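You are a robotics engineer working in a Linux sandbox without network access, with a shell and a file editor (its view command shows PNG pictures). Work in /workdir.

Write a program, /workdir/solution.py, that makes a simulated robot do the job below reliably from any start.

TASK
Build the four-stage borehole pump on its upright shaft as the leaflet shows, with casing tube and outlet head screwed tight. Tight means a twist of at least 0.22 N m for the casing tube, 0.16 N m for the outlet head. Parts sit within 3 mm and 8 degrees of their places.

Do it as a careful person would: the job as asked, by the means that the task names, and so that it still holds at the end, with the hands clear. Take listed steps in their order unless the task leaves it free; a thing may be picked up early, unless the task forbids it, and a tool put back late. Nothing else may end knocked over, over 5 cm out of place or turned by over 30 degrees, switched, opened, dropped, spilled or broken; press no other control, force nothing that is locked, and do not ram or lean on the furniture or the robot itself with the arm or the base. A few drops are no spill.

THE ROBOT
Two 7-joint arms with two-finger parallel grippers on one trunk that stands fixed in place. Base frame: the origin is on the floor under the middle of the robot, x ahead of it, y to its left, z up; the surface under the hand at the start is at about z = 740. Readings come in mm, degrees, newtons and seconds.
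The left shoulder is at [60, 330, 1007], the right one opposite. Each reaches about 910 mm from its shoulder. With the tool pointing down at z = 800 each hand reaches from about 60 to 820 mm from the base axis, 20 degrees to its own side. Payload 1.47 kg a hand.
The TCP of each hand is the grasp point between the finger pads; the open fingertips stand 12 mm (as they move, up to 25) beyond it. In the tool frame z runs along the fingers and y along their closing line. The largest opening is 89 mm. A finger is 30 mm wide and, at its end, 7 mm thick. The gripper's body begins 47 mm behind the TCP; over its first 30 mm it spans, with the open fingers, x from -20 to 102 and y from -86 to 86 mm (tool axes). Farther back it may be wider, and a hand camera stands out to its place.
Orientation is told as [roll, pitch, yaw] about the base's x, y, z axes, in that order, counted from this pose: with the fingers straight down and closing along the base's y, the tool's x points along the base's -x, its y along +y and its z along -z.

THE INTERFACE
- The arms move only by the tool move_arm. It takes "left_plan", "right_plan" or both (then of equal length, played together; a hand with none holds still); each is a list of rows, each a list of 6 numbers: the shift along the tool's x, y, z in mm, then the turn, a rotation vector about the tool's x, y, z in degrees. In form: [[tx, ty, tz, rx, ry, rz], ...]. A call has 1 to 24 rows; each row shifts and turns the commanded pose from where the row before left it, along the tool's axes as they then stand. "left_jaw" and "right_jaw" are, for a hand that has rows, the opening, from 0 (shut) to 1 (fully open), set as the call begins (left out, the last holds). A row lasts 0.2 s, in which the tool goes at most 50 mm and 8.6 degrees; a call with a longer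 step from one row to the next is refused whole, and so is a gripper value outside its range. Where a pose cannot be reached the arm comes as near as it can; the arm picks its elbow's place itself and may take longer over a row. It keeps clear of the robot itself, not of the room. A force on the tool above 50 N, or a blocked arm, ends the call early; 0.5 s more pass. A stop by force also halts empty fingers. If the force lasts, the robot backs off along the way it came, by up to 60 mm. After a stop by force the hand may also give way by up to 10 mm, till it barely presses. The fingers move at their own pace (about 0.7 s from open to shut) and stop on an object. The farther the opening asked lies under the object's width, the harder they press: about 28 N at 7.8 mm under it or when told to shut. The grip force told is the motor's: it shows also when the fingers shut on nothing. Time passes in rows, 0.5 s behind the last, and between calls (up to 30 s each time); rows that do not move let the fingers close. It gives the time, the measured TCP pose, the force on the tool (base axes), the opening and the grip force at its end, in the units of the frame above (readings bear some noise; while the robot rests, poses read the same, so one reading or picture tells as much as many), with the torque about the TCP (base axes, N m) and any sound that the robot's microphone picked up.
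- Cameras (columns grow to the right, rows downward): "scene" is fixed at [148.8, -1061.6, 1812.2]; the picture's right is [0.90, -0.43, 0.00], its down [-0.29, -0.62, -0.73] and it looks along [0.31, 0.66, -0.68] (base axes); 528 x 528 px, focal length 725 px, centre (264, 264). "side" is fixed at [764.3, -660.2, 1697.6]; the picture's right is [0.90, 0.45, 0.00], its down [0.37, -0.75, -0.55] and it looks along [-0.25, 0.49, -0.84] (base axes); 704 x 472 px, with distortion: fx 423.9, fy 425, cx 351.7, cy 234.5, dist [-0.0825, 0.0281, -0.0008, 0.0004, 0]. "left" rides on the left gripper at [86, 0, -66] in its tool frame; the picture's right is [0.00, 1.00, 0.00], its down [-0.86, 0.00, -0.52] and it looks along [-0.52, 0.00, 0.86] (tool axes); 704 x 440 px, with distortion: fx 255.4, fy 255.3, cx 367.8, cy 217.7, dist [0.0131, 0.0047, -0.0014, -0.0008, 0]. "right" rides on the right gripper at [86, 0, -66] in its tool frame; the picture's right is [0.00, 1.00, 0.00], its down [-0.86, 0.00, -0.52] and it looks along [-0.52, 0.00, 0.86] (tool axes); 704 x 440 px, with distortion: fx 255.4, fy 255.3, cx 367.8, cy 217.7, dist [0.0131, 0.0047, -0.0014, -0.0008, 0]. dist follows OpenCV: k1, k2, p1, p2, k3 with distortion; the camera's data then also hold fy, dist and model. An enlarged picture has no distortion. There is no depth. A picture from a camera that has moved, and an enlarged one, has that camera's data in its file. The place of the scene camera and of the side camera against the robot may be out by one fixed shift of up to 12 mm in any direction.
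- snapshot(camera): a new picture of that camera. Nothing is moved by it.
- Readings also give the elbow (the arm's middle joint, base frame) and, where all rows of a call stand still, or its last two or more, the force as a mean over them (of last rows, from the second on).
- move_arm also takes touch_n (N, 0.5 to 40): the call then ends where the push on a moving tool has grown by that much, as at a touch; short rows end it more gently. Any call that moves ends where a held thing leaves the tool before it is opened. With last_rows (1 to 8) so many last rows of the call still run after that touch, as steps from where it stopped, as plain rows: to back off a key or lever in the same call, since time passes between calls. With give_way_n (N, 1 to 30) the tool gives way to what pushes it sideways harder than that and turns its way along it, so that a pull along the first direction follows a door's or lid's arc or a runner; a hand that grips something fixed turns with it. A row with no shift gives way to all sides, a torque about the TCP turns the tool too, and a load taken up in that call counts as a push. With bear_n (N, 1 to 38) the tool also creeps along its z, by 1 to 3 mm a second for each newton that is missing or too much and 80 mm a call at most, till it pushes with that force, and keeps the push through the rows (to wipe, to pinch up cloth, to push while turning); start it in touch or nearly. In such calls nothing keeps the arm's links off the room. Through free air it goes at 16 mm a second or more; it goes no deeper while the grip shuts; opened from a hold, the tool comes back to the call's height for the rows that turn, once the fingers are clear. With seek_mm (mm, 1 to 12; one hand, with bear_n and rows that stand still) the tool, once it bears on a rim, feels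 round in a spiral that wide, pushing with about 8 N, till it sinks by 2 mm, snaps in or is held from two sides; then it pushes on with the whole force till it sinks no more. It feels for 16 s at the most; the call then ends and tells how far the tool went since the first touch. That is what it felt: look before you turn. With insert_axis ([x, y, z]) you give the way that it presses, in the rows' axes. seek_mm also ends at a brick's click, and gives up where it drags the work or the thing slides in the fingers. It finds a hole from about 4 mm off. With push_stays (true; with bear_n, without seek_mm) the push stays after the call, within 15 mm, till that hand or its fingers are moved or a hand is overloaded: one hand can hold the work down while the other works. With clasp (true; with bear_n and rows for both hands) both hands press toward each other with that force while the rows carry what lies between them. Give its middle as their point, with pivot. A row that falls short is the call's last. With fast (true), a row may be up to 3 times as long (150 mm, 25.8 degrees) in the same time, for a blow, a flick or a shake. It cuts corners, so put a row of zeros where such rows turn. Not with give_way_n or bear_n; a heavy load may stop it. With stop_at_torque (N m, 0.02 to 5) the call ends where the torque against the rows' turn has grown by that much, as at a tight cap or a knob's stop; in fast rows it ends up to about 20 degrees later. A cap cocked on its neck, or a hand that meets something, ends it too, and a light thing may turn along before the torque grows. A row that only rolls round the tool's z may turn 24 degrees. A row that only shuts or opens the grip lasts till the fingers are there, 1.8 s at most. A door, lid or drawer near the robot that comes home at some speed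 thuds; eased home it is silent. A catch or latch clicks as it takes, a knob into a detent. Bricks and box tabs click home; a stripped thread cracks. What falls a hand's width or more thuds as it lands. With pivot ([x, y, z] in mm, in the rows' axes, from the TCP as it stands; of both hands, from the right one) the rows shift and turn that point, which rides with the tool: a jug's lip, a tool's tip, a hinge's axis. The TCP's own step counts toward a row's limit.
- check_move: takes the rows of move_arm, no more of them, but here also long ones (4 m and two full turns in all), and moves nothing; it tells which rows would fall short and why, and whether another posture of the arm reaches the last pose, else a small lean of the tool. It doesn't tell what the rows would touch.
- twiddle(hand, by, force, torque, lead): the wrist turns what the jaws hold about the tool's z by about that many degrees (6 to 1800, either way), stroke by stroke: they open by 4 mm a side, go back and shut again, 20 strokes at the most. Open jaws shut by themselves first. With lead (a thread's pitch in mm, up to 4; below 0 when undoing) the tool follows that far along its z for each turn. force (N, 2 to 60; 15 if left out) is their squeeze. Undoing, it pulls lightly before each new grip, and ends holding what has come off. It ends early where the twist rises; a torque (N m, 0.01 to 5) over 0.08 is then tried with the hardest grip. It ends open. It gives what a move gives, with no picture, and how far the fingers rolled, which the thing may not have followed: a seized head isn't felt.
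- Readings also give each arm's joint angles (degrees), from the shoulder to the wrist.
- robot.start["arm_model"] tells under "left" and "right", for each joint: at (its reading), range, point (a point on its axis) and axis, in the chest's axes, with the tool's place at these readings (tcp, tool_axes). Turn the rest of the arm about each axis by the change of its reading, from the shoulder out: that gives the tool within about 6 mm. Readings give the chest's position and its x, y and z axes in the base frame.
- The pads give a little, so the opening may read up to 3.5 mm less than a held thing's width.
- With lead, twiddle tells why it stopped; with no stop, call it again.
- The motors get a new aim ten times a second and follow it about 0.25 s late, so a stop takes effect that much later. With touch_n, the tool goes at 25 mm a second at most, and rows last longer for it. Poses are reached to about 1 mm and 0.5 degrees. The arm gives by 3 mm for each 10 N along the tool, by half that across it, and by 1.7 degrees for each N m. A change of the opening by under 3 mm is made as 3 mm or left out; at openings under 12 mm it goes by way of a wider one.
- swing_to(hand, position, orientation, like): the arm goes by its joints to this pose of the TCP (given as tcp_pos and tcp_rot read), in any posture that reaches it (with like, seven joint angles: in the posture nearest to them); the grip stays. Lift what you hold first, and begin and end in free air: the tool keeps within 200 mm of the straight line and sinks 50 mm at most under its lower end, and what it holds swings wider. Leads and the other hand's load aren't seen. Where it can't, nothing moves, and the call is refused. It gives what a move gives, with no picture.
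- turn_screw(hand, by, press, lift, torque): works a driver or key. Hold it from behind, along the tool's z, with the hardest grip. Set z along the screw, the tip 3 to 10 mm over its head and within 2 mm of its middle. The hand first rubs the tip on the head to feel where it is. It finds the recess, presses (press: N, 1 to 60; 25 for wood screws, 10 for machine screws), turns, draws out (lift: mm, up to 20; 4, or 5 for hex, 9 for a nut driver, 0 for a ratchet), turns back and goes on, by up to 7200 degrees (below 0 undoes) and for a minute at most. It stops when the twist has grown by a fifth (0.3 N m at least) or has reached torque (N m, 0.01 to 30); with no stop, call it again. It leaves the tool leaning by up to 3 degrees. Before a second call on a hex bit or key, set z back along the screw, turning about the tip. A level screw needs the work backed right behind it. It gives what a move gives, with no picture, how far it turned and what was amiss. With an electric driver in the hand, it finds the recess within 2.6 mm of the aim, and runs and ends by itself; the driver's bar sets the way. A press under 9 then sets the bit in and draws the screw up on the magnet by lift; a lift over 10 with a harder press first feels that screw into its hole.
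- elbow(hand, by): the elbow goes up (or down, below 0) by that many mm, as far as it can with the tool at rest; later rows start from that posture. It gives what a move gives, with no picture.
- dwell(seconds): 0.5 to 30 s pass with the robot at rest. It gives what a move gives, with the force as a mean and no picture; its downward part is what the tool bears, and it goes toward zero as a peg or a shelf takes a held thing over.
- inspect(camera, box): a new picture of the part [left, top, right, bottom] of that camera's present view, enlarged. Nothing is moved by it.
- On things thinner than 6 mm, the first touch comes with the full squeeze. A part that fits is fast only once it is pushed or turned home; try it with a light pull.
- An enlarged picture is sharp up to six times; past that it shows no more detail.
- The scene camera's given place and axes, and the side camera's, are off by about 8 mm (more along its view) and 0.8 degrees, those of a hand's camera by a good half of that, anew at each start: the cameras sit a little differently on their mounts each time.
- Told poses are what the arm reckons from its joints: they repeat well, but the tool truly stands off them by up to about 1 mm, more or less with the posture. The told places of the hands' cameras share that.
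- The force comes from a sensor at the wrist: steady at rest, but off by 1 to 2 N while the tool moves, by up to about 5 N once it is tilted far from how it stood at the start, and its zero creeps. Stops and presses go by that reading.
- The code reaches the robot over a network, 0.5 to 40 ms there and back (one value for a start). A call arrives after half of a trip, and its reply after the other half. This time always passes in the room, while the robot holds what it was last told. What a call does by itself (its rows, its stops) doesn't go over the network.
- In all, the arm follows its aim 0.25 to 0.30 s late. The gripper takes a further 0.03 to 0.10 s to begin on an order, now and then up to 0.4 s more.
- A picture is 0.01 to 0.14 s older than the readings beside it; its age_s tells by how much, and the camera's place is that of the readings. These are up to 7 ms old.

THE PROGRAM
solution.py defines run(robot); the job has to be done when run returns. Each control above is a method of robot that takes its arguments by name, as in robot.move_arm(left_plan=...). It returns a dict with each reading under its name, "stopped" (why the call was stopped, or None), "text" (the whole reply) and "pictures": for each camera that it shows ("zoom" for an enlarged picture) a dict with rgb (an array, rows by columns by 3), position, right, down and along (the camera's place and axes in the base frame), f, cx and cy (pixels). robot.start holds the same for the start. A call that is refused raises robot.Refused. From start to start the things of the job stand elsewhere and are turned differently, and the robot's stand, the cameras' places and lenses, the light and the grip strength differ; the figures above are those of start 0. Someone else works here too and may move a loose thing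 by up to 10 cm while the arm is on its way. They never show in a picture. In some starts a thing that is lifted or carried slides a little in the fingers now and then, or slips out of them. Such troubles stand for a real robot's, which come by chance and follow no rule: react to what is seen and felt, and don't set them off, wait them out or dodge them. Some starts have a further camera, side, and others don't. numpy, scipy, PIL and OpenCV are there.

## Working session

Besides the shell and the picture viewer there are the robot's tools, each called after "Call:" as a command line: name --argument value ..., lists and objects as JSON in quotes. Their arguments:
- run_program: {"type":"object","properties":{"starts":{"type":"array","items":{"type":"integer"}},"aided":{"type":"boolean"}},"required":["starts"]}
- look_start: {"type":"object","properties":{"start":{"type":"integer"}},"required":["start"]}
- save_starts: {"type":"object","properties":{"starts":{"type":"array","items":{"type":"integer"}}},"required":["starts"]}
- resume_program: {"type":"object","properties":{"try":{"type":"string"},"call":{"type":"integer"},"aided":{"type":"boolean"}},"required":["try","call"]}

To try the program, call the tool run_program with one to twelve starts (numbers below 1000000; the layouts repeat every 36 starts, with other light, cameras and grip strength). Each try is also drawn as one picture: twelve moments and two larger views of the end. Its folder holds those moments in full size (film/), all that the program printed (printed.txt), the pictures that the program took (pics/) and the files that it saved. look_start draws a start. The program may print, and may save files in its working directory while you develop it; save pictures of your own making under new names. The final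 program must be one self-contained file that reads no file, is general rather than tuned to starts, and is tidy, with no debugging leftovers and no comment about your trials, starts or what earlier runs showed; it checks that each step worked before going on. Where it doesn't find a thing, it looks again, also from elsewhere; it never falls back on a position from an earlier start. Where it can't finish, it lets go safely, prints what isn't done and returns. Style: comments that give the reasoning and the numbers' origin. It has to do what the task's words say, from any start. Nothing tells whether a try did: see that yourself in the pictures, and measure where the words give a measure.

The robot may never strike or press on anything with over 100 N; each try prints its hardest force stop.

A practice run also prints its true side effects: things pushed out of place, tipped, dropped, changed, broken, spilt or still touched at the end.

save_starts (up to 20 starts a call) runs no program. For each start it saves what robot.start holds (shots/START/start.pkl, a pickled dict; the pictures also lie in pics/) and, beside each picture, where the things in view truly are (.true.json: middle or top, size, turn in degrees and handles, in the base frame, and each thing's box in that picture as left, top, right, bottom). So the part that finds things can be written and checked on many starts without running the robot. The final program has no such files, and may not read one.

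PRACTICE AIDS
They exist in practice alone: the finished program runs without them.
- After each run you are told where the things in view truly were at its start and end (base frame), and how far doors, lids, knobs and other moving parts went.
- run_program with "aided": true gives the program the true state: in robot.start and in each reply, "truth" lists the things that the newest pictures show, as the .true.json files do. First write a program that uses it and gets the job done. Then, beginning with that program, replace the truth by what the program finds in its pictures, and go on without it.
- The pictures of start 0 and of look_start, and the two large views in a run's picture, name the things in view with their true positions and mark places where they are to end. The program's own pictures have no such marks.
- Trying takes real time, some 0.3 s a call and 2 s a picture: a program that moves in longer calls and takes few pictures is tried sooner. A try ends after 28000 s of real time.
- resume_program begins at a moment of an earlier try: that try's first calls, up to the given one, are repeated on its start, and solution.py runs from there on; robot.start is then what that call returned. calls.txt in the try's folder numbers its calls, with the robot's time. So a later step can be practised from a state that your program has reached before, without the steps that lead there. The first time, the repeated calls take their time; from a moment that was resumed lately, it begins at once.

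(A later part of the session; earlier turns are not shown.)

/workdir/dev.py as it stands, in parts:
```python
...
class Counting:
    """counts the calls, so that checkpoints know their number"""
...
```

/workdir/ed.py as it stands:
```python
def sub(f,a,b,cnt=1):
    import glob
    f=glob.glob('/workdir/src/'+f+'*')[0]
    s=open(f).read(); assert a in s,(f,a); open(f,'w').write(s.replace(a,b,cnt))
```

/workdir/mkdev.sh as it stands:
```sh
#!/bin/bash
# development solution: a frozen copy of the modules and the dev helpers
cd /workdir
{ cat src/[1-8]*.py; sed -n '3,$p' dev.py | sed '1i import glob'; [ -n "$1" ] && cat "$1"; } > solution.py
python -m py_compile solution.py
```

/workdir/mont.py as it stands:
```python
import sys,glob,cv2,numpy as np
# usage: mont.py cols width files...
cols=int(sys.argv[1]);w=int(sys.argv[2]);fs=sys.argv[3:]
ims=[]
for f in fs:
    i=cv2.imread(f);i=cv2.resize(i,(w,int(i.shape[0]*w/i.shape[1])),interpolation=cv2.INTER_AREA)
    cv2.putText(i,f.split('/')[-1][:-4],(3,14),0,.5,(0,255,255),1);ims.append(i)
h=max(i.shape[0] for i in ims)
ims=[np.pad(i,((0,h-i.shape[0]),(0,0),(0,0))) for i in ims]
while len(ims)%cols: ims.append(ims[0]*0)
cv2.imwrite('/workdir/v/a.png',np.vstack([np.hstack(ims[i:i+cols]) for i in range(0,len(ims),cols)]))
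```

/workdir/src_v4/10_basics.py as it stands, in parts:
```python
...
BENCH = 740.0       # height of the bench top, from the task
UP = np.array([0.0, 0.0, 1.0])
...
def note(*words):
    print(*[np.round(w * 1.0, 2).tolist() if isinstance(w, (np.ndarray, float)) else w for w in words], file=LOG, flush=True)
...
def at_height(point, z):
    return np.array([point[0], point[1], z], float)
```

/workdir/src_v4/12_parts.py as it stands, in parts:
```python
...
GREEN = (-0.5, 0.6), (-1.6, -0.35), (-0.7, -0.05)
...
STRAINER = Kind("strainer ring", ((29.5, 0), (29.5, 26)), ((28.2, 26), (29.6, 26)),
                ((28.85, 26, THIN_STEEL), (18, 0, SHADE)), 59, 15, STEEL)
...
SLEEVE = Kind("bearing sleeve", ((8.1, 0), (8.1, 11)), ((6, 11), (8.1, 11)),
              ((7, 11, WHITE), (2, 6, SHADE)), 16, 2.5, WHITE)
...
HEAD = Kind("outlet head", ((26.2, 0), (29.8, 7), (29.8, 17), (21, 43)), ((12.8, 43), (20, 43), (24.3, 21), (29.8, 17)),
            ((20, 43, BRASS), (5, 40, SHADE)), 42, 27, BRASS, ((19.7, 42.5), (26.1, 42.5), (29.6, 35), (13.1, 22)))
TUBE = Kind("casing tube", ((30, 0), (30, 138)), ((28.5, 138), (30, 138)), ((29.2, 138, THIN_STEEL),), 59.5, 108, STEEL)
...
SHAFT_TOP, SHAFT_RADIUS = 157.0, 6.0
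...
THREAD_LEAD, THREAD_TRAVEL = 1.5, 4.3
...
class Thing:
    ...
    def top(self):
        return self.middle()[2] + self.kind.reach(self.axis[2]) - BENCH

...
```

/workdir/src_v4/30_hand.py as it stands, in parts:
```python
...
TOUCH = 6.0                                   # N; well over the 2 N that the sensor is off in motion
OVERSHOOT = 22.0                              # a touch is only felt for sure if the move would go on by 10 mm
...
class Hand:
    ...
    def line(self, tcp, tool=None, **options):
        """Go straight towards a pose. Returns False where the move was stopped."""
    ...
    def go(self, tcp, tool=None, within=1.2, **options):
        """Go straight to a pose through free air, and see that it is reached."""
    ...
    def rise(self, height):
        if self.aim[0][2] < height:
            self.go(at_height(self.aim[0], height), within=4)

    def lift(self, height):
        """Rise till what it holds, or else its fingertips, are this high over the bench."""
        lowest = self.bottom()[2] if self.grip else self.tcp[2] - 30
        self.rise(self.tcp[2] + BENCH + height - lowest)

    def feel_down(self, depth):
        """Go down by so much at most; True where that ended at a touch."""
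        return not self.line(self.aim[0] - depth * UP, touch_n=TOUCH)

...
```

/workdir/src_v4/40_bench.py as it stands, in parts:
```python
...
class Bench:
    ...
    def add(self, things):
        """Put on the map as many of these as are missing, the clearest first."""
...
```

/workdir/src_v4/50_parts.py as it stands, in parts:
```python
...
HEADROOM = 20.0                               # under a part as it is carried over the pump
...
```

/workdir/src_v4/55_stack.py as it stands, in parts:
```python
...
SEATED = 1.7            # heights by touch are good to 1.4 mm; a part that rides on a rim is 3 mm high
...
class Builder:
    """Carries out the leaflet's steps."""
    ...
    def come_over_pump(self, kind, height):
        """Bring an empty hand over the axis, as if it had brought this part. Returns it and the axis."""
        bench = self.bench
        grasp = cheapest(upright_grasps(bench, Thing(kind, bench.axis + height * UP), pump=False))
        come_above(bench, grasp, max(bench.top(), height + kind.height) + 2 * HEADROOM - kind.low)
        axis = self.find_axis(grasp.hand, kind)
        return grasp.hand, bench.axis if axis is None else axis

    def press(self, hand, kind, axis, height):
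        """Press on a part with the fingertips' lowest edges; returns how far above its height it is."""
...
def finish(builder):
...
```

```bash
cd /workdir && sed -n 74,135p runs/058_start17/log.txt | cut -c1-190 | grep -v "^    "; cat t8.py; python t8.py runs/058_start17 "picture right \[5[67]" 2>&1 | tail -3
```

```text
  rows right 50 96.3 1 {} tcp [566.0, 35.7, 808.5] err [0.05, 0.15, 0.1] j [-2, 43, 32, 100, 36, 40, -108] F [0.2, -0.1, -1.1] w 58.8  
  rows right 51 97.5 1 {'touch_n': 6.0} tcp [566.5, 35.9, 805.4] err [0.55, 0.35, 24.51] j [-2, 43, 32, 100, 36, 40, -109] F [0.4, -0.3, -0.5] w 58.8 TOUCH 
  down True 2.41 [0.55, 0.35, 24.41]
  picture right [566.59, 41.72, 790.41] 39.5
  held [-0.15, 0.0, 0.0] 0.53
PUT strainer ring 22.0 2.41
  rows right 53 98.6 1 {'right_jaw': 0.7522522522522522} tcp [565.3, 35.0, 805.4] err [-1.2, -0.9, 0.0] j [-2, 43, 32, 100, 36, 40, -109] F [0.6, 0.0, -0.8] w 66.8  
  rows right 54 99.3 1 {} tcp [565.3, 35.6, 829.2] err [-1.2, -0.3, -0.62] j [-3, 40, 33, 100, 36, 42, -107] F [0.3, -0.1, -0.7] w 66.8  
  rows right 55 100.2 1 {'right_jaw': 0.5709459459459459} tcp [566.6, 35.2, 829.7] err [-0.53, -1.19, -0.12] j [-2, 41, 33, 100, 36, 42, -107] F [0.4, -0.1, -0.8] w 50.8  
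  rows right 56 101.2 2 {} tcp [566.6, 35.2, 829.7] err [-0.53, -1.19, -0.12] j [-2, 41, 33, 100, 36, 42, -107] F [0.4, -0.1, -0.7] w 50.8  
  rows right 57 102.0 1 {'right_jaw': 0.5709459459459459} tcp [566.5, 36.5, 829.8] err [-0.63, 0.11, -0.02] j [-2, 41, 33, 100, 35, 42, -107] F [0.3, -0.1, -0.7] w 50.8  
  rows right 58 103.1 1 {'touch_n': 6.0} tcp [567.0, 36.3, 827.0] err [-0.13, -0.09, 34.18] j [-2, 41, 33, 100, 35, 42, -107] F [0.0, -0.7, 0.2] w 50.8 TOUCH 
  pressed strainer ring True 12.18
  rows right 59 104.3 1 {'right_jaw': 0.7995495495495496} tcp [566.6, 36.7, 830.6] err [-0.4, 0.4, -0.4] j [-2, 41, 33, 100, 35, 42, -106] F [0.3, 0.0, -1.0] w 70.7  
  rows right 60 105.7 4 {} tcp [565.6, 37.2, 972.9] err [-1.4, 0.9, -0.52] j [-5, 28, 34, 95, 34, 56, -95] F [0.4, 0.0, -1.0] w 70.7  
REJECT 1 the strainer ring has not gone home
CHECKPOINT 1ta 60
  rows right 61 107.0 1 {'right_jaw': 1.0} tcp [565.7, 37.5, 973.3] err [-1.3, 1.2, -0.12] j [-5, 28, 34, 95, 34, 56, -95] F [0.3, 0.0, -0.7] w 88.9  
  rows right 62 108.1 2 {} tcp [566.1, 36.5, 1049.5] err [-0.9, 0.2, -0.5] j [-5, 24, 35, 88, 33, 64, -89] F [0.4, -0.2, -1.4] w 88.9  
  refused it found no way there; nothing moved [567.0, 36.3, 1050.0] [561.25, 41.61, 1050.0]
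  rows right 63 109.1 2 {} tcp [565.8, 37.0, 1100.0] err [-1.2, 0.7, 0.0] j [-5, 23, 35, 81, 31, 70, -84] F [0.5, 0.0, -1.3] w 88.9  
  swing right 64 113.1 2.74 tcp [561.1, 41.3, 1099.5] err [-0.15, -0.31, -0.5] j [62, 16, -15, 88, -41, 66, 84] F [0.4, -0.5, -0.1] w 88.9  
  rows right 65 114.5 4 {} tcp [561.4, 41.0, 963.3] err [0.15, -0.61, 0.48] j [64, 22, -19, 101, -46, 51, 97] F [0.8, -0.4, 0.2] w 88.9  
  picture right [566.74, 39.33, 897.0] 15
  axis right [-1.04, 1.3, 0.0] -30.37 0.96
  rows right 67 115.5 1 {'right_jaw': 0.7995495495495496} tcp [561.9, 42.1, 962.6] err [-0.03, -0.09, -0.22] j [64, 22, -19, 101, -46, 51, 97] F [0.6, -0.6, -0.1] w 70.7  
  rows right 68 122.0 4 {'touch_n': 6.0} tcp [562.3, 42.1, 814.7] err [0.37, -0.09, -0.31] j [64, 37, -20, 103, -52, 38, 112] F [0.4, -0.5, -0.2] w 70.7  
  rows right 69 123.4 1 {'right_jaw': 0.0} tcp [562.3, 42.7, 815.0] err [0.37, 0.51, -0.01] j [64, 37, -20, 104, -52, 38, 113] F [3.1, 2.5, 0.1] w 53.5  
  shut 53.5
SETBACK take off the strainer ring the fingers have not closed on it
  rows right 70 124.8 1 {'right_jaw': 0.7150900900900901} tcp [562.3, 42.7, 815.0] err [0.37, 0.51, -0.01] j [64, 37, -21, 104, -52, 38, 113] F [0.3, -0.4, -0.1] w 63.3  
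  rows right 71 126.1 4 {} tcp [561.2, 41.7, 946.6] err [-0.73, -0.49, -0.4] j [64, 23, -18, 102, -47, 49, 99] F [0.7, -0.5, -0.1] w 63.3  
  rows left 72 126.9 1 {'left_jaw': 1.0} tcp [379.9, 450.3, 1100.1] err [-0.1, 0.3, 0.1] j [-20, -39, 0, 133, 0, 71, -1] F [0.4, -0.1, 0.3] w 88.9  
  rows right 73 128.0 1 {'right_jaw': 1.0} tcp [561.4, 41.8, 946.4] err [-0.53, -0.39, -0.6] j [64, 23, -18, 102, -47, 49, 100] F [0.5, -0.3, -0.1] w 88.9  
  swing right 74 130.3 0.25 tcp [366.6, -383.7, 1050.0] err [0.02, -0.32, -0.07] j [-10, -42, 2, 141, -3, 71, 22] F [0.0, 0.0, 0.1] w 88.9  
  swing right 76 132.3 0.74 tcp [679.7, -377.6, 1033.1] err [0.29, 0.35, 0.25] j [-2, 17, -1, 90, -5, 59, 19] F [0.3, 0.0, 0.4] w 88.9  
  swing right 78 135.4 5.67 tcp [548.7, -363.5, 973.0] err [-0.1, -0.0, 0.15] j [-17, 4, 6, 113, 17, 65, -98] F [0.1, 0.3, -0.4] w 88.9  
  swing right 80 138.3 2.8 tcp [665.5, -159.5, 1026.3] err [-0.32, 0.05, -0.29] j [14, 14, 2, 98, -4, 47, 9] F [-0.1, -0.2, -0.4] w 88.9  
  swing right 82 140.9 1.21 tcp [527.5, -41.9, 1084.0] err [-0.33, -0.24, 0.16] j [44, 13, -2, 85, -25, 84, 95] F [-0.3, -0.1, -0.3] w 88.9  
  swing right 84 144.2 0.64 tcp [369.0, -172.1, 1043.5] err [-0.41, -0.05, 0.65] j [26, -39, 2, 143, -1, 60, 8] F [0.0, 0.1, -0.3] w 88.9  
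  swing right 86 146.7 0.67 tcp [380.3, -449.3, 1100.6] err [0.3, 0.7, 0.6] j [-20, -39, 0, 133, 0, 71, 0] F [0.2, -0.1, -0.1] w 88.9  
  swing left 87 147.9 0.41 tcp [367.1, 382.5, 1049.8] err [0.52, -0.88, -0.27] j [-10, -41, 2, 141, -3, 71, 23] F [0.1, 0.2, -0.5] w 88.9  
  swing left 89 150.6 0.73 tcp [679.4, 377.6, 1033.2] err [-0.01, -0.35, 0.35] j [-1, 16, -2, 90, -5, 58, 19] F [0.4, -0.4, 0.2] w 88.9  
  swing left 91 154.5 4.47 tcp [549.3, 363.1, 973.3] err [0.5, -0.4, 0.45] j [-16, 4, 5, 113, 17, 64, -98] F [0.1, 0.0, 0.2] w 88.9  
  swing left 93 157.4 2.8 tcp [666.3, 159.8, 1026.6] err [0.48, 0.25, 0.01] j [14, 14, 2, 98, -4, 47, 8] F [0.7, 0.1, -0.2] w 88.9  
  swing left 95 159.9 0.8 tcp [527.9, 42.0, 1083.8] err [0.07, 0.34, -0.04] j [44, 13, -3, 85, -25, 84, 95] F [0.5, -0.3, -0.2] w 88.9  
  swing left 97 162.5 0.73 tcp [369.4, 171.8, 1043.0] err [-0.01, -0.25, 0.15] j [26, -39, 2, 143, -1, 60, 8] F [0.3, -0.1, 0.3] w 88.9  
  leaflet 994
  traces strainer ring 10 [611.26, 69.28, 740.0, 6.63] [520.65, 33.07, 740.0, 5.78] [785.81, 107.96, 740.0, 5.69] [899.85, 363.71, 740.0, 3.75] [481.75, 9.44, 740.0, 2.88] [303.71, -156.15, 
  lying strainer ring [524.23, 20.87, 2.1, 0.23] [895.78, 351.14, 103.07, 0.23]
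MAP [566.74, 39.33, 740.0] (array([787.89, 123.75, 740.  ]), np.float64(-2.5)) ['strainer ring']
from t4 import *
import sys
P=pics_of(sys.argv[1],sys.argv[2])
for p in P: print(p[0],p[2])
subprocess.run(['python','mont.py','3','440']+[p[0] for p in P][:9])
runs/058_start17/pics/847_zoom.png picture right [566.74, 39.33, 897.0] 15
runs/058_start17/pics/996_zoom.png picture right [566.74, 39.33, 897.0] 15
runs/058_start17/pics/998_zoom.png picture right [566.74, 39.33, 897.0] 15
```

```bash
cd /workdir && ls runs/058_start17/pics | sort -n | head -30 | tr '\n' ' '; python mont.py 3 440 $(ls runs/058_start17/pics/*zoom.png | sort -t/ -k4 -n | sed -n '13,21p'); grep -n -e "^REJECT" -e "pressed" runs/058_start17/log.txt | head -30
```

```text
000_left.json 000_left.png 000_right.json 000_right.png 000_scene.json 000_scene.png 000_side.json 000_side.png 006_zoom.json 006_zoom.png 009_zoom.json 009_zoom.png 011_zoom.json 011_zoom.png 014_zoom.json 014_zoom.png 016_zoom.json 016_zoom.png 019_zoom.json 019_zoom.png 023_zoom.json 023_zoom.png 025_zoom.json 025_zoom.png 028_zoom.json 028_zoom.png 030_zoom.json 030_zoom.png 033_zoom.json 033_zoom.png 86:  pressed strainer ring True 12.18
89:REJECT 1 the strainer ring has not gone home
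776:  pressed strainer ring True 11.97
779:REJECT 1 the strainer ring has not gone home
909:  pressed strainer ring True 12.17
912:REJECT 1 the strainer ring has not gone home
1042:  pressed strainer ring True 11.87
1045:REJECT 1 the strainer ring has not gone home
1175:  pressed strainer ring True 12.17
1178:REJECT 1 the strainer ring has not gone home
1530:  pressed strainer ring True 12.27
1533:REJECT 1 the strainer ring has not gone home
1663:  pressed strainer ring True 12.37
1666:REJECT 1 the strainer ring has not gone home
1796:  pressed strainer ring True 12.37
1799:REJECT 1 the strainer ring has not gone home
2040:  pressed strainer ring True 12.07
2043:REJECT 1 the strainer ring has not gone home
```

View /workdir/v/a.png

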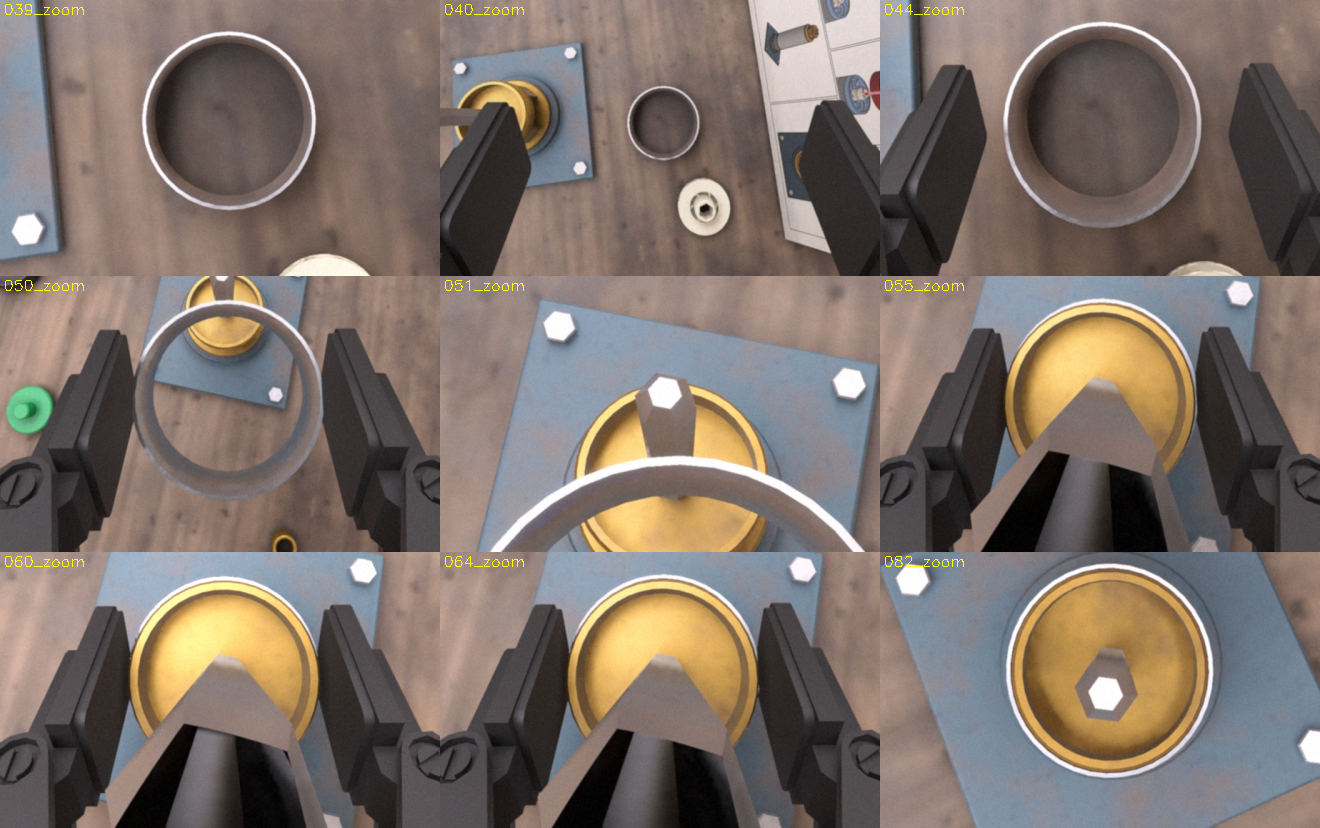

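```bash
cd /workdir && python - <<'E'
from ed import sub
sub('55',"""        # The tips are 7 mm thick, and have to pass the shaft.
        opening = max(2 * radius - 7, 2 * SHAFT_RADIUS + 1.5)
""","""        # The tips are 7 mm thick, and have to pass the shaft, or the base's rim above the strainer.
        opening = kind.width - 2.5 if kind is STRAINER else max(2 * radius - 7, 2 * SHAFT_RADIUS + 1.5)
""")
E
cat > e11.py <<'E'

def run(robot):
    """forces a press on every part, and takes each kind off once"""
    global MOST_UNDONE
    MOST_UNDONE=50
    shows=Builder.shows_in_place;seen=set([TUBE,HEAD]) 
    def s(self,hand,kind,home):
        ex=self.press(hand,kind,at_height(home,BENCH),home[2]-BENCH)
        hand.lift(self.bench.top()+HEADROOM+20)
        ok=shows(self,hand,kind,home)
        if kind not in seen:
            seen.add(kind);return False
        return ok
    Builder.shows_in_place=s
    robot = Counting(robot)
    finish(Builder(robot))
E
./mkdev.sh e11.py
```

```text
(no output)
```

Call:
run_program --starts '[17,0]'

```text
start 17: the program ran to its end; ended at 1535 s after 887 calls; force stops 0; side effects: none; picture: runs/059_start17/film.png
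truly, at the start (base frame, mm): strainer ring middle [690.0, 18.0, 753.0], turned -179.0 degrees; thrust spacer middle [639.0, -111.0, 746.0], turned -20.0 degrees; stage cup middle [505.0, 234.0, 748.0], turned 128.0 degrees; stage impeller middle [329.0, -116.0, 750.0], turned 162.0 degrees; stage diffuser middle [695.0, -243.0, 746.0], turned 140.0 degrees; stage cup middle [378.0, 54.0, 748.0], turned 133.0 degrees; stage impeller middle [731.0, 227.0, 750.0], turned -160.0 degrees; stage diffuser middle [835.0, -186.0, 746.0], turned 169.0 degrees; stage cup middle [409.0, 184.0, 748.0], turned -103.0 degrees; stage impeller middle [464.0, -241.0, 750.0], turned 103.0 degrees; stage diffuser middle [783.0, -357.0, 746.0], turned 108.0 degrees; stage cup middle [413.0, 366.0, 748.0], turned -158.0 degrees; stage impeller middle [714.0, -55.0, 750.0], turned 167.0 degrees; stage diffuser middle [718.0, -144.0, 746.0], turned -150.0 degrees; bearing sleeve middle [553.0, 354.0, 745.0], turned 150.0 degrees; bearing spider middle [701.0, 388.0, 749.0], turned 97.0 degrees
truly, at the end (base frame, mm): strainer ring middle [566.0, 40.0, 775.0], turned 175.0 degrees; thrust spacer middle [565.0, 40.0, 794.0], turned -21.0 degrees; stage cup middle [565.0, 40.0, 805.0], turned 39.0 degrees; stage impeller middle [565.0, 40.0, 877.0], turned -150.0 degrees; stage diffuser middle [565.0, 40.0, 882.0], turned 171.0 degrees; stage cup middle [565.0, 39.0, 849.0], turned 134.0 degrees; stage impeller middle [565.0, 40.0, 833.0], turned 150.0 degrees; stage diffuser middle [566.0, 40.0, 816.0], turned 99.0 degrees; stage cup middle [565.0, 40.0, 827.0], turned -112.0 degrees; stage impeller middle [565.0, 40.0, 811.0], turned 90.0 degrees; stage diffuser middle [565.0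, 40.0, 838.0], turned 147.0 degrees; stage cup middle [565.0, 40.0, 871.0], turned -160.0 degrees; stage impeller middle [565.0, 40.0, 855.0], turned -150.0 degrees; stage diffuser middle [565.0, 40.0, 860.0], turned -131.0 degrees; bearing sleeve middle [565.0, 40.0, 893.0], turned 77.0 degrees; bearing spider middle [565.0, 40.0, 894.0], turned 65.0 degrees
The strainer ring has not gone home
The thrust spacer has not gone home
The stage cup has not gone home
fit the stage cup: it is not where it was
The stage impeller has not gone home
The stage diffuser has not gone home
The bearing sleeve has not gone home
The bearing spider has not gone home
The valve seat has not gone home
The poppet has not gone home
The pump is built; casing tube and outlet head are tight.

start 0: the program ran to its end; ended at 1499 s after 852 calls; force stops 0; side effects: none; picture: runs/059_start0/film.png
truly, at the start (base frame, mm): strainer ring middle [465.0, -4.0, 753.0], turned -54.0 degrees; thrust spacer middle [765.0, 145.0, 746.0], turned -2.0 degrees; stage cup middle [673.0, -111.0, 748.0], turned 96.0 degrees; stage impeller middle [682.0, -193.0, 750.0], turned 100.0 degrees; stage diffuser middle [410.0, -97.0, 746.0], turned 165.0 degrees; stage cup middle [636.0, 167.0, 748.0], turned -103.0 degrees; stage impeller middle [660.0, -33.0, 750.0], turned 37.0 degrees; stage diffuser middle [787.0, -406.0, 746.0], turned -4.0 degrees; stage cup middle [337.0, 139.0, 748.0], turned 57.0 degrees; stage impeller middle [500.0, -272.0, 750.0], turned 70.0 degrees; stage diffuser middle [770.0, -204.0, 746.0], turned 54.0 degrees; stage cup middle [665.0, 263.0, 748.0], turned -99.0 degrees; stage impeller middle [367.0, -234.0, 750.0], turned 150.0 degrees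; stage diffuser middle [554.0, -164.0, 746.0], turned -37.0 degrees; bearing sleeve middle [457.0, 83.0, 745.0], turned -76.0 degrees; bearing spider middle [718.0, 349.0, 749.0], turned -159.0 degrees
truly, at the end (base frame, mm): strainer ring middle [565.0, -60.0, 775.0], turned -94.0 degrees; thrust spacer middle [565.0, -60.0, 794.0], turned -62.0 degrees; stage cup middle [566.0, -60.0, 827.0], turned 96.0 degrees; stage impeller middle [565.0, -60.0, 833.0], turned 150.0 degrees; stage diffuser middle [565.0, -60.0, 882.0], turned 176.0 degrees; stage cup middle [565.0, -60.0, 805.0], turned -40.0 degrees; stage impeller middle [565.0, -60.0, 855.0], turned 30.0 degrees; stage diffuser middle [565.0, -60.0, 860.0], turned -43.0 degrees; stage cup middle [565.0, -60.0, 871.0], turned 27.0 degrees; stage impeller middle [565.0, -60.0, 811.0], turned 89.0 degrees; stage diffuser middle [565.0, -60.0, 816.0], turned 51.0 degrees; stage cup middle [565.0, -60.0, 849.0], turned -133.0 degrees; stage impeller middle [565.0, -60.0, 877.0], turned 150.0 degrees; stage diffuser middle [565.0, -61.0, 838.0], turned -37.0 degrees; bearing sleeve middle [565.0, -60.0, 893.0], turned -104.0 degrees; bearing spider middle [565.0, -60.0, 894.0], turned -138.0 degrees
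The strainer ring has not gone home
The thrust spacer has not gone home
The stage cup has not gone home
The stage impeller has not gone home
The stage diffuser has not gone home
The bearing sleeve has not gone home
The bearing spider has not gone home
The valve seat has not gone home
The poppet has not gone home
The pump is built; casing tube and outlet head are tight.
```

```bash
cd /workdir && for k in "strainer ring" "thrust spacer" "stage cup" "stage impeller" "stage diffuser" "bearing sleeve" "bearing spider" "valve seat" poppet "casing tube" "outlet head"; do echo "$k: press" $(grep -h "pressed $k" runs/059*/log.txt | awk '{print $NF}') " | put" $(grep -h "^PUT $k" runs/058*/log.txt runs/059*/log.txt | awk '{print $NF}' | sort -n | sed -n '1p;2p;$p' ); done; grep -h "  placed" runs/058*/log.txt runs/059*/log.txt | sort -k5 -n | head -8;  grep -h "  held" runs/058*/log.txt runs/059*/log.txt | sort -k5 -n | head -8; grep -h "  axis" runs/058*/log.txt runs/059*/log.txt | sort -k7 -n | head -5;  grep -h "  bore" runs/058*/log.txt runs/059*/log.txt | sort -k3 -n | head -5; grep -h "  located" runs/058*/log.txt runs/059*/log.txt | sort -k5 -n | head -12
```

```text
strainer ring: press -1.09 -2.05 -1.75 0.05  | put -0.2 -0.13 2.41
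thrust spacer: press 0.85 88.37 0.75 1.29  | put -0.47 -0.31 0.02
stage cup: press 0.46 0.46 0.55 0.84 0.24 1.65 0.86 1.25 1.09 0.55  | put -0.36 -0.28 0.9
stage impeller: press 0.82 0.13 0.6 0.61 0.22 0.5 0.39 0.21 0.21 0.12  | put -0.3 -0.19 1.29
stage diffuser: press 0.36 0.27 0.94 0.34 0.59 1.26 1.46 1.56 0.24 1.24  | put -0.27 -0.23 1.61
bearing sleeve: press -1.61 -1.65 -1.35 -0.26 -0.03  | put -2.03 -1.41 -0.43
bearing spider: press 0.25 0.06 0.46 0.64  | put -0.09 0.19 1.28
valve seat: press 0.16 0.17 0.34 0.66  | put 0.2 0.41 0.86
poppet: press 1.62 1.72 2.2 3.09  | put -0.0 0.03 0.72
casing tube: press -13.15 -9.6  | put 0.28 0.5 1.05
outlet head: press -0.14 1.26  | put -4.07 0.4 1.19
  placed [-0.85, -1.22, 0.0] 0.44
  placed [0.22, 0.07, 0.0] 0.44
  placed [0.07, 0.37, 0.0] 0.45
  placed [0.19, -0.59, 0.0] 0.45
  placed [0.37, 0.26, 0.0] 0.46
  placed [0.15, 0.11, 0.0] 0.48
  placed [0.37, 0.11, 0.0] 0.48
  placed [-0.56, -0.44, 0.0] 0.49
  held [-0.59, 0.05, 0.0] 0.51
  held [0.3, -0.2, 0.0] 0.52
  held [-0.15, 0.0, 0.0] 0.53
  held [-0.4, 0.89, 0.0] 0.59
  held [0.15, -0.2, 0.0] 0.59
  held [1.63, 0.25, 0.0] 0.6
  held [-0.1, -0.54, 0.0] 0.61
  held [-0.15, 1.93, 0.0] 0.61
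  axis right [1.11, -0.85, 0.0] 30.0 0.41
  axis left [2.19, 0.15, 0.0] -30.0 0.43
  axis right [0.81, -0.19, 0.0] 30.0 0.53
  axis right [-0.52, 0.07, 0.0] -29.63 0.58
  axis left [-1.22, -2.52, 0.0] 30.0 0.59
  bore 0.44 0.75
  bore -0.15 0.76
  bore 0.0 0.78
  bore 0.15 0.79
  bore 0.3 0.79
  located [-2.57, 4.35, 0.0] 0.01 False
  located [5.28, 4.94, 0.0] 0.01 False
  located [-3.01, 5.83, 0.0] 0.02 False
  located [4.0, 3.11, 0.0] 0.04 False
  located [0.15, -0.05, 0.0] 0.46 True
  located [0.69, 0.44, 0.0] 0.5 True
  located [-0.15, -0.2, 0.0] 0.51 True
  located [-0.15, 0.84, 0.0] 0.51 True
  located [-0.1, 0.15, 0.0] 0.54 True
  located [-3.48, -0.59, 0.0] 0.55 True
  located [-0.35, 0.1, 0.0] 0.56 True
  located [-0.59, 0.07, 0.0] 0.56 True
```

```bash
cd /workdir && for k in "strainer ring" "thrust spacer" "stage cup" "stage impeller" "stage diffuser" "bearing sleeve" "bearing spider" "valve seat" poppet "casing tube" "outlet head"; do echo -n "$k: "; grep -h "^PUT $k" runs/05[1-9]*/log.txt | awk '{print $NF}' | python -c "
import sys,numpy as np
a=np.array([float(x) for x in sys.stdin]);print(len(a),np.percentile(a,[0,10,50,90,100]).round(2))"; done; grep -B12 -A3 "pressed casing tube" runs/059_start0/log.txt | cut -c1-200; grep -B8 -A2 "^PUT bearing sleeve 148.3 -2.03" runs/05[89]*/log.txt | cut -c1-220
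```

```text
strainer ring: 20 [-0.5  -0.43  0.    0.19  2.41]
thrust spacer: 19 [-0.53 -0.34 -0.08  0.08  0.37]
stage cup: 64 [-1.49 -0.21  0.2   0.51  0.9 ]
stage impeller: 64 [-2.21 -0.17  0.42  0.81  1.29]
stage diffuser: 64 [-1.16 -0.18  0.4   0.79  1.61]
bearing sleeve: 17 [-2.03 -1.51 -0.92 -0.64 -0.43]
bearing spider: 17 [-0.09  0.2   0.4   0.75  1.28]
valve seat: 17 [-0.02  0.25  0.69  0.81  0.86]
poppet: 17 [-0.31  0.02  0.4   0.65  0.72]
casing tube: 20 [0.28 0.54 0.8  1.09 1.33]
outlet head: 19 [-5.08 -4.4   0.6   0.99  1.19]
  rim [-0.05, -0.69, 0.0] 0.81
  picture right [566.17, -59.72, 912.8] 35
  axis right [0.15, 2.11, 0.0] -30.0 0.7
  rows right 803 1260.6 1 {} tcp [560.2, -56.7, 1070.8] err [-0.1, -0.29, -0.11] j [24, 1, 16, 110, -48, 55, 85] F [-0.6, -1.7, -2.8] w 59.7  
  rows right 804 1267.3 5 {'touch_n': 6.0} tcp [559.2, -58.2, 926.4] err [-1.1, -1.79, 22.79] j [25, 11, 15, 120, -66, 44, 106] F [-2.6, -3.5, -2.0] w 59.7 TOUCH 
  down True 0.9 [-0.94, -2.56, 52.5]
PUT casing tube 51.6 0.9
  rows right 805 1268.2 1 {'right_jaw': 0.7623873873873874} tcp [559.6, -56.4, 926.2] err [0.4, 1.8, -0.2] j [25, 12, 15, 120, -65, 44, 106] F [-0.7, -2.0, -0.2] w 68.1  
  rows right 806 1269.6 4 {} tcp [559.8, -57.4, 1078.4] err [0.6, 0.8, -0.3] j [24, 1, 16, 110, -47, 55, 84] F [-0.3, -1.8, -0.3] w 68.1  
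  rows right 807 1270.4 1 {} tcp [559.8, -57.4, 1078.3] err [0.6, 0.8, -0.4] j [24, 1, 17, 110, -47, 55, 84] F [-0.5, -1.8, -0.2] w 68.1  
  rows right 808 1271.7 1 {'right_jaw': 0.5788288288288288} tcp [562.0, -54.9, 1078.4] err [0.33, 0.93, -0.3] j [24, 2, 17, 109, -48, 55, 84] F [-0.7, -1.8, -0.2] w 51.9  
  rows right 809 1278.1 4 {'touch_n': 6.0} tcp [562.5, -52.8, 943.2] err [0.83, 3.03, 8.85] j [24, 10, 15, 118, -63, 45, 103] F [1.0, 0.5, -1.1] w 51.3 TOUCH 
  pressed casing tube True -13.15
  rows right 810 1279.4 1 {'right_jaw': 0.8051801801801802} tcp [563.0, -53.3, 948.3] err [0.5, -0.5, 1.1] j [24, 10, 15, 118, -62, 44, 103] F [2.4, 0.9, -0.5] w 71.1  
  rows right 811 1280.3 2 {} tcp [562.4, -54.3, 996.4] err [-0.1, -1.5, 1.4] j [24, 6, 16, 116, -56, 48, 95] F [-0.3, -1.8, 0.0] w 71.1  
  rows right 812 1281.1 1 {'right_jaw': 1.0} tcp [554.9, -51.7, 996.3] err [-0.07, -1.61, 1.3] j [24, 5, 16, 117, -56, 48, 96] F [-0.5, -1.7, -0.2] w 88.8  
runs/059_start17/log.txt-  held [0.69, -1.53, 0.0] 0.71
runs/059_start17/log.txt-  picture right [566.49, 38.94, 897.0] 15
runs/059_start17/log.txt-  axis right [-0.59, 1.56, 0.0] 30.0 0.94
runs/059_start17/log.txt-  rows right 621 1015.3 1 {} tcp [558.0, 44.1, 940.0] err [0.27, -0.28, -0.3] j [74, 23, -31, 106, -44, 42, 95] F [1.0, -1.1, 0.4] w 16.1  
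runs/059_start17/log.txt-  rows right 622 1017.2 2 {'touch_n': 6.0} tcp [558.5, 44.1, 917.6] err [0.77, -0.28, 19.69] j [73, 25, -31, 107, -44, 39, 97] F [1.0, -1.3, 1.3] w 16.1 TOUCH 
runs/059_start17/log.txt-  down True -2.03 [0.68, -0.19, 146.27]
runs/059_start17/log.txt-  picture right [566.58, 40.31, 897.27] 18.1
runs/059_start17/log.txt-  held [-0.4, 0.89, 0.0] 0.59
runs/059_start17/log.txt:PUT bearing sleeve 148.3 -2.03
runs/059_start17/log.txt-  rows right 624 1018.2 1 {'right_jaw': 0.2713963963963964} tcp [557.7, 44.3, 917.5] err [-0.8, 0.2, -0.1] j [74, 25, -31, 107, -44, 39, 97] F [1.1, -1.2, 0.2] w 24.1  
runs/059_start17/log.txt-  rows right 625 1019.0 1 {} tcp [557.5, 44.6, 942.0] err [-1.0, 0.5, -0.66] j [74, 23, -30, 106, -44, 42, 95] F [0.8, -1.0, 0.0] w 24.1  
```

```bash
cd /workdir && python - <<'E'
from ed import sub
sub('12',"(SLEEVE, 148.3)","(SLEEVE, 147.4)")
sub('12',"((12, 8.5, GREEN),)","((13, 9, GREEN),)")
sub('55',"""        # The tips are 7 mm thick, and have to pass the shaft, or the base's rim above the strainer.
        opening = kind.width - 2.5 if kind is STRAINER else max(2 * radius - 7, 2 * SHAFT_RADIUS + 1.5)
""","""        # The tips' edges are 4 mm long, and have to pass the shaft, or the base's rim above the strainer.
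        opening = kind.width - 3 if kind is STRAINER else max(2 * radius - 4, 2 * SHAFT_RADIUS + 1.5)
""")
sub('55',"""        hand.go(at_height(goal, hand.aim[0][2]), opening=opening)
        hand.feel_down(hand.aim[0][2] - goal[2] + OVERSHOOT)
""","""        hand.go(at_height(goal, hand.aim[0][2]), opening=max(opening, 4 * SHAFT_RADIUS))
        if hand.line(goal + 15 * UP, touch_n=TOUCH):
            hand.go(goal + 15 * UP, opening=opening)
            hand.feel_down(15 + OVERSHOOT)
""")
sub('55',"""        # A head that has found no thread is shown up by turning it.
        if excess < -SEATED - (THREAD_TRAVEL if kind is HEAD else 0):
""","""        if excess < -ABSENT:
""")
sub('55',"""TRIES = 10 ""","""ABSENT = 6.0            # where a part is not there, the fingers go 8 mm lower or more
TRIES = 10 """)
E
cat > e11.py <<'E'

def run(robot):
    """forces a press on every part"""
    shows=Builder.shows_in_place
    def s(self,hand,kind,home):
        ok=shows(self,hand,kind,home)
        if len(self.bench.stack)<5 or len(self.bench.stack)>13:
            ex=self.press(hand,kind,at_height(home,BENCH),home[2]-BENCH)
            hand.lift(self.bench.top()+HEADROOM+20)
            h,axis=self.come_over_pump(kind,home[2]-BENCH)
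            ex=self.press(h,kind,axis,home[2]-BENCH)
            h.rise(h.tcp[2] + self.bench.top() + HEADROOM - (home[2]-BENCH) - max(ex, 0))
            if not shows(self,h,kind,at_height(axis,home[2])): note("NOT SHOWN")
            self.bench.visited=[]
        return ok
    Builder.shows_in_place=s
    robot = Counting(robot)
    finish(Builder(robot))
E
./mkdev.sh e11.py
```

```text
(no output)
```

Call:
run_program --starts '[53,51]'

```text
start 53: the program ran to its end; ended at 1271 s after 758 calls; force stops 0; side effects: none; picture: runs/060_start53/film.png
truly, at the start (base frame, mm): strainer ring middle [690.0, 18.0, 753.0], turned -179.0 degrees; thrust spacer middle [639.0, -111.0, 746.0], turned -20.0 degrees; stage cup middle [505.0, 234.0, 748.0], turned 128.0 degrees; stage impeller middle [329.0, -116.0, 750.0], turned 162.0 degrees; stage diffuser middle [695.0, -243.0, 746.0], turned 140.0 degrees; stage cup middle [378.0, 54.0, 748.0], turned 133.0 degrees; stage impeller middle [731.0, 227.0, 750.0], turned -160.0 degrees; stage diffuser middle [835.0, -186.0, 746.0], turned 169.0 degrees; stage cup middle [409.0, 184.0, 748.0], turned -103.0 degrees; stage impeller middle [464.0, -241.0, 750.0], turned 103.0 degrees; stage diffuser middle [783.0, -357.0, 746.0], turned 108.0 degrees; stage cup middle [413.0, 366.0, 748.0], turned -158.0 degrees; stage impeller middle [714.0, -55.0, 750.0], turned 167.0 degrees; stage diffuser middle [718.0, -144.0, 746.0], turned -150.0 degrees; bearing sleeve middle [553.0, 354.0, 745.0], turned 150.0 degrees; bearing spider middle [701.0, 388.0, 749.0], turned 97.0 degrees
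truly, at the end (base frame, mm): strainer ring middle [565.0, 40.0, 775.0], turned -179.0 degrees; thrust spacer middle [565.0, 40.0, 794.0], turned -5.0 degrees; stage cup middle [566.0, 40.0, 805.0], turned 108.0 degrees; stage impeller middle [565.0, 40.0, 877.0], turned -150.0 degrees; stage diffuser middle [565.0, 40.0, 882.0], turned 179.0 degrees; stage cup middle [565.0, 40.0, 849.0], turned 134.0 degrees; stage impeller middle [565.0, 40.0, 855.0], turned 150.0 degrees; stage diffuser middle [566.0, 40.0, 816.0], turned -149.0 degrees; stage cup middle [565.0, 40.0, 827.0], turned -113.0 degrees; stage impeller middle [565.0, 40.0, 833.0], turned 90.0 degrees; stage diffuser middle [565.0, 40.0, 838.0], turned 157.0 degrees; stage cup middle [566.0, 40.0, 871.0], turned -159.0 degrees; stage impeller middle [565.0, 40.0, 811.0], turned 150.0 degrees; stage diffuser middle [566.0, 40.0, 860.0], turned -120.0 degrees; bearing sleeve middle [565.0, 40.0, 893.0], turned 135.0 degrees; bearing spider middle [565.0, 40.0, 894.0], turned 47.0 degrees
fit the strainer ring: it is not where it was
fit the casing tube: it slipped out of the fingers
The pump is built; casing tube and outlet head are tight.

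start 51: the program ran to its end; ended at 1363 s after 864 calls; force stops 0; side effects: none; picture: runs/060_start51/film.png
truly, at the start (base frame, mm): strainer ring middle [763.0, -9.0, 753.0], turned 35.0 degrees; thrust spacer middle [502.0, -243.0, 746.0], turned 31.0 degrees; stage cup middle [510.0, 153.0, 748.0], turned -168.0 degrees; stage impeller middle [388.0, 19.0, 750.0], turned -33.0 degrees; stage diffuser middle [756.0, -104.0, 746.0], turned -153.0 degrees; stage cup middle [442.0, -94.0, 748.0], turned -25.0 degrees; stage impeller middle [741.0, -225.0, 750.0], turned -120.0 degrees; stage diffuser middle [640.0, -247.0, 746.0], turned 125.0 degrees; stage cup middle [696.0, 109.0, 748.0], turned -160.0 degrees; stage impeller middle [323.0, -212.0, 750.0], turned -22.0 degrees; stage diffuser middle [532.0, -509.0, 746.0], turned 97.0 degrees; stage cup middle [556.0, 229.0, 748.0], turned 94.0 degrees; stage impeller middle [402.0, -321.0, 750.0], turned 45.0 degrees; stage diffuser middle [572.0, -383.0, 746.0], turned 69.0 degrees; bearing sleeve middle [787.0, 154.0, 745.0], turned -168.0 degrees; bearing spider middle [598.0, 43.0, 749.0], turned 55.0 degrees
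truly, at the end (base frame, mm): strainer ring middle [566.0, -110.0, 775.0], turned 36.0 degrees; thrust spacer middle [566.0, -110.0, 794.0], turned 41.0 degrees; stage cup middle [566.0, -109.0, 849.0], turned 173.0 degrees; stage impeller middle [565.0, -110.0, 877.0], turned -90.0 degrees; stage diffuser middle [565.0, -110.0, 816.0], turned -144.0 degrees; stage cup middle [565.0, -110.0, 871.0], turned -15.0 degrees; stage impeller middle [565.0, -110.0, 833.0], turned -90.0 degrees; stage diffuser middle [566.0, -110.0, 838.0], turned 145.0 degrees; stage cup middle [565.0, -110.0, 805.0], turned 170.0 degrees; stage impeller middle [565.0, -110.0, 855.0], turned 31.0 degrees; stage diffuser middle [565.0, -110.0, 882.0], turned 127.0 degrees; stage cup middle [566.0, -110.0, 827.0], turned 64.0 degrees; stage impeller middle [565.0, -110.0, 811.0], turned 90.0 degrees; stage diffuser middle [566.0, -110.0, 860.0], turned 100.0 degrees; bearing sleeve middle [576.0, -108.0, 892.0], turned 130.0 degrees; bearing spider middle [622.0, 140.0, 749.0], turned -174.0 degrees
fit the thrust spacer: it is not where it was
fit the bearing spider: the pump's axis does not show
fit the bearing spider: the pump's axis does not show
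fit the bearing spider: the pump's axis does not show
fit the bearing spider: the pump's axis does not show
fit the bearing spider: the pump's axis does not show
fit the bearing spider: the pump's axis does not show
fit the bearing spider: the pump's axis does not show
fit the bearing spider: the pump's axis does not show
fit the bearing spider: the pump's axis does not show
fit the bearing spider: the pump's axis does not show
Not done: fit the bearing spider, fit the valve seat, fit the poppet, fit the casing tube, tighten the casing tube, fit the outlet head, tighten the outlet head
```

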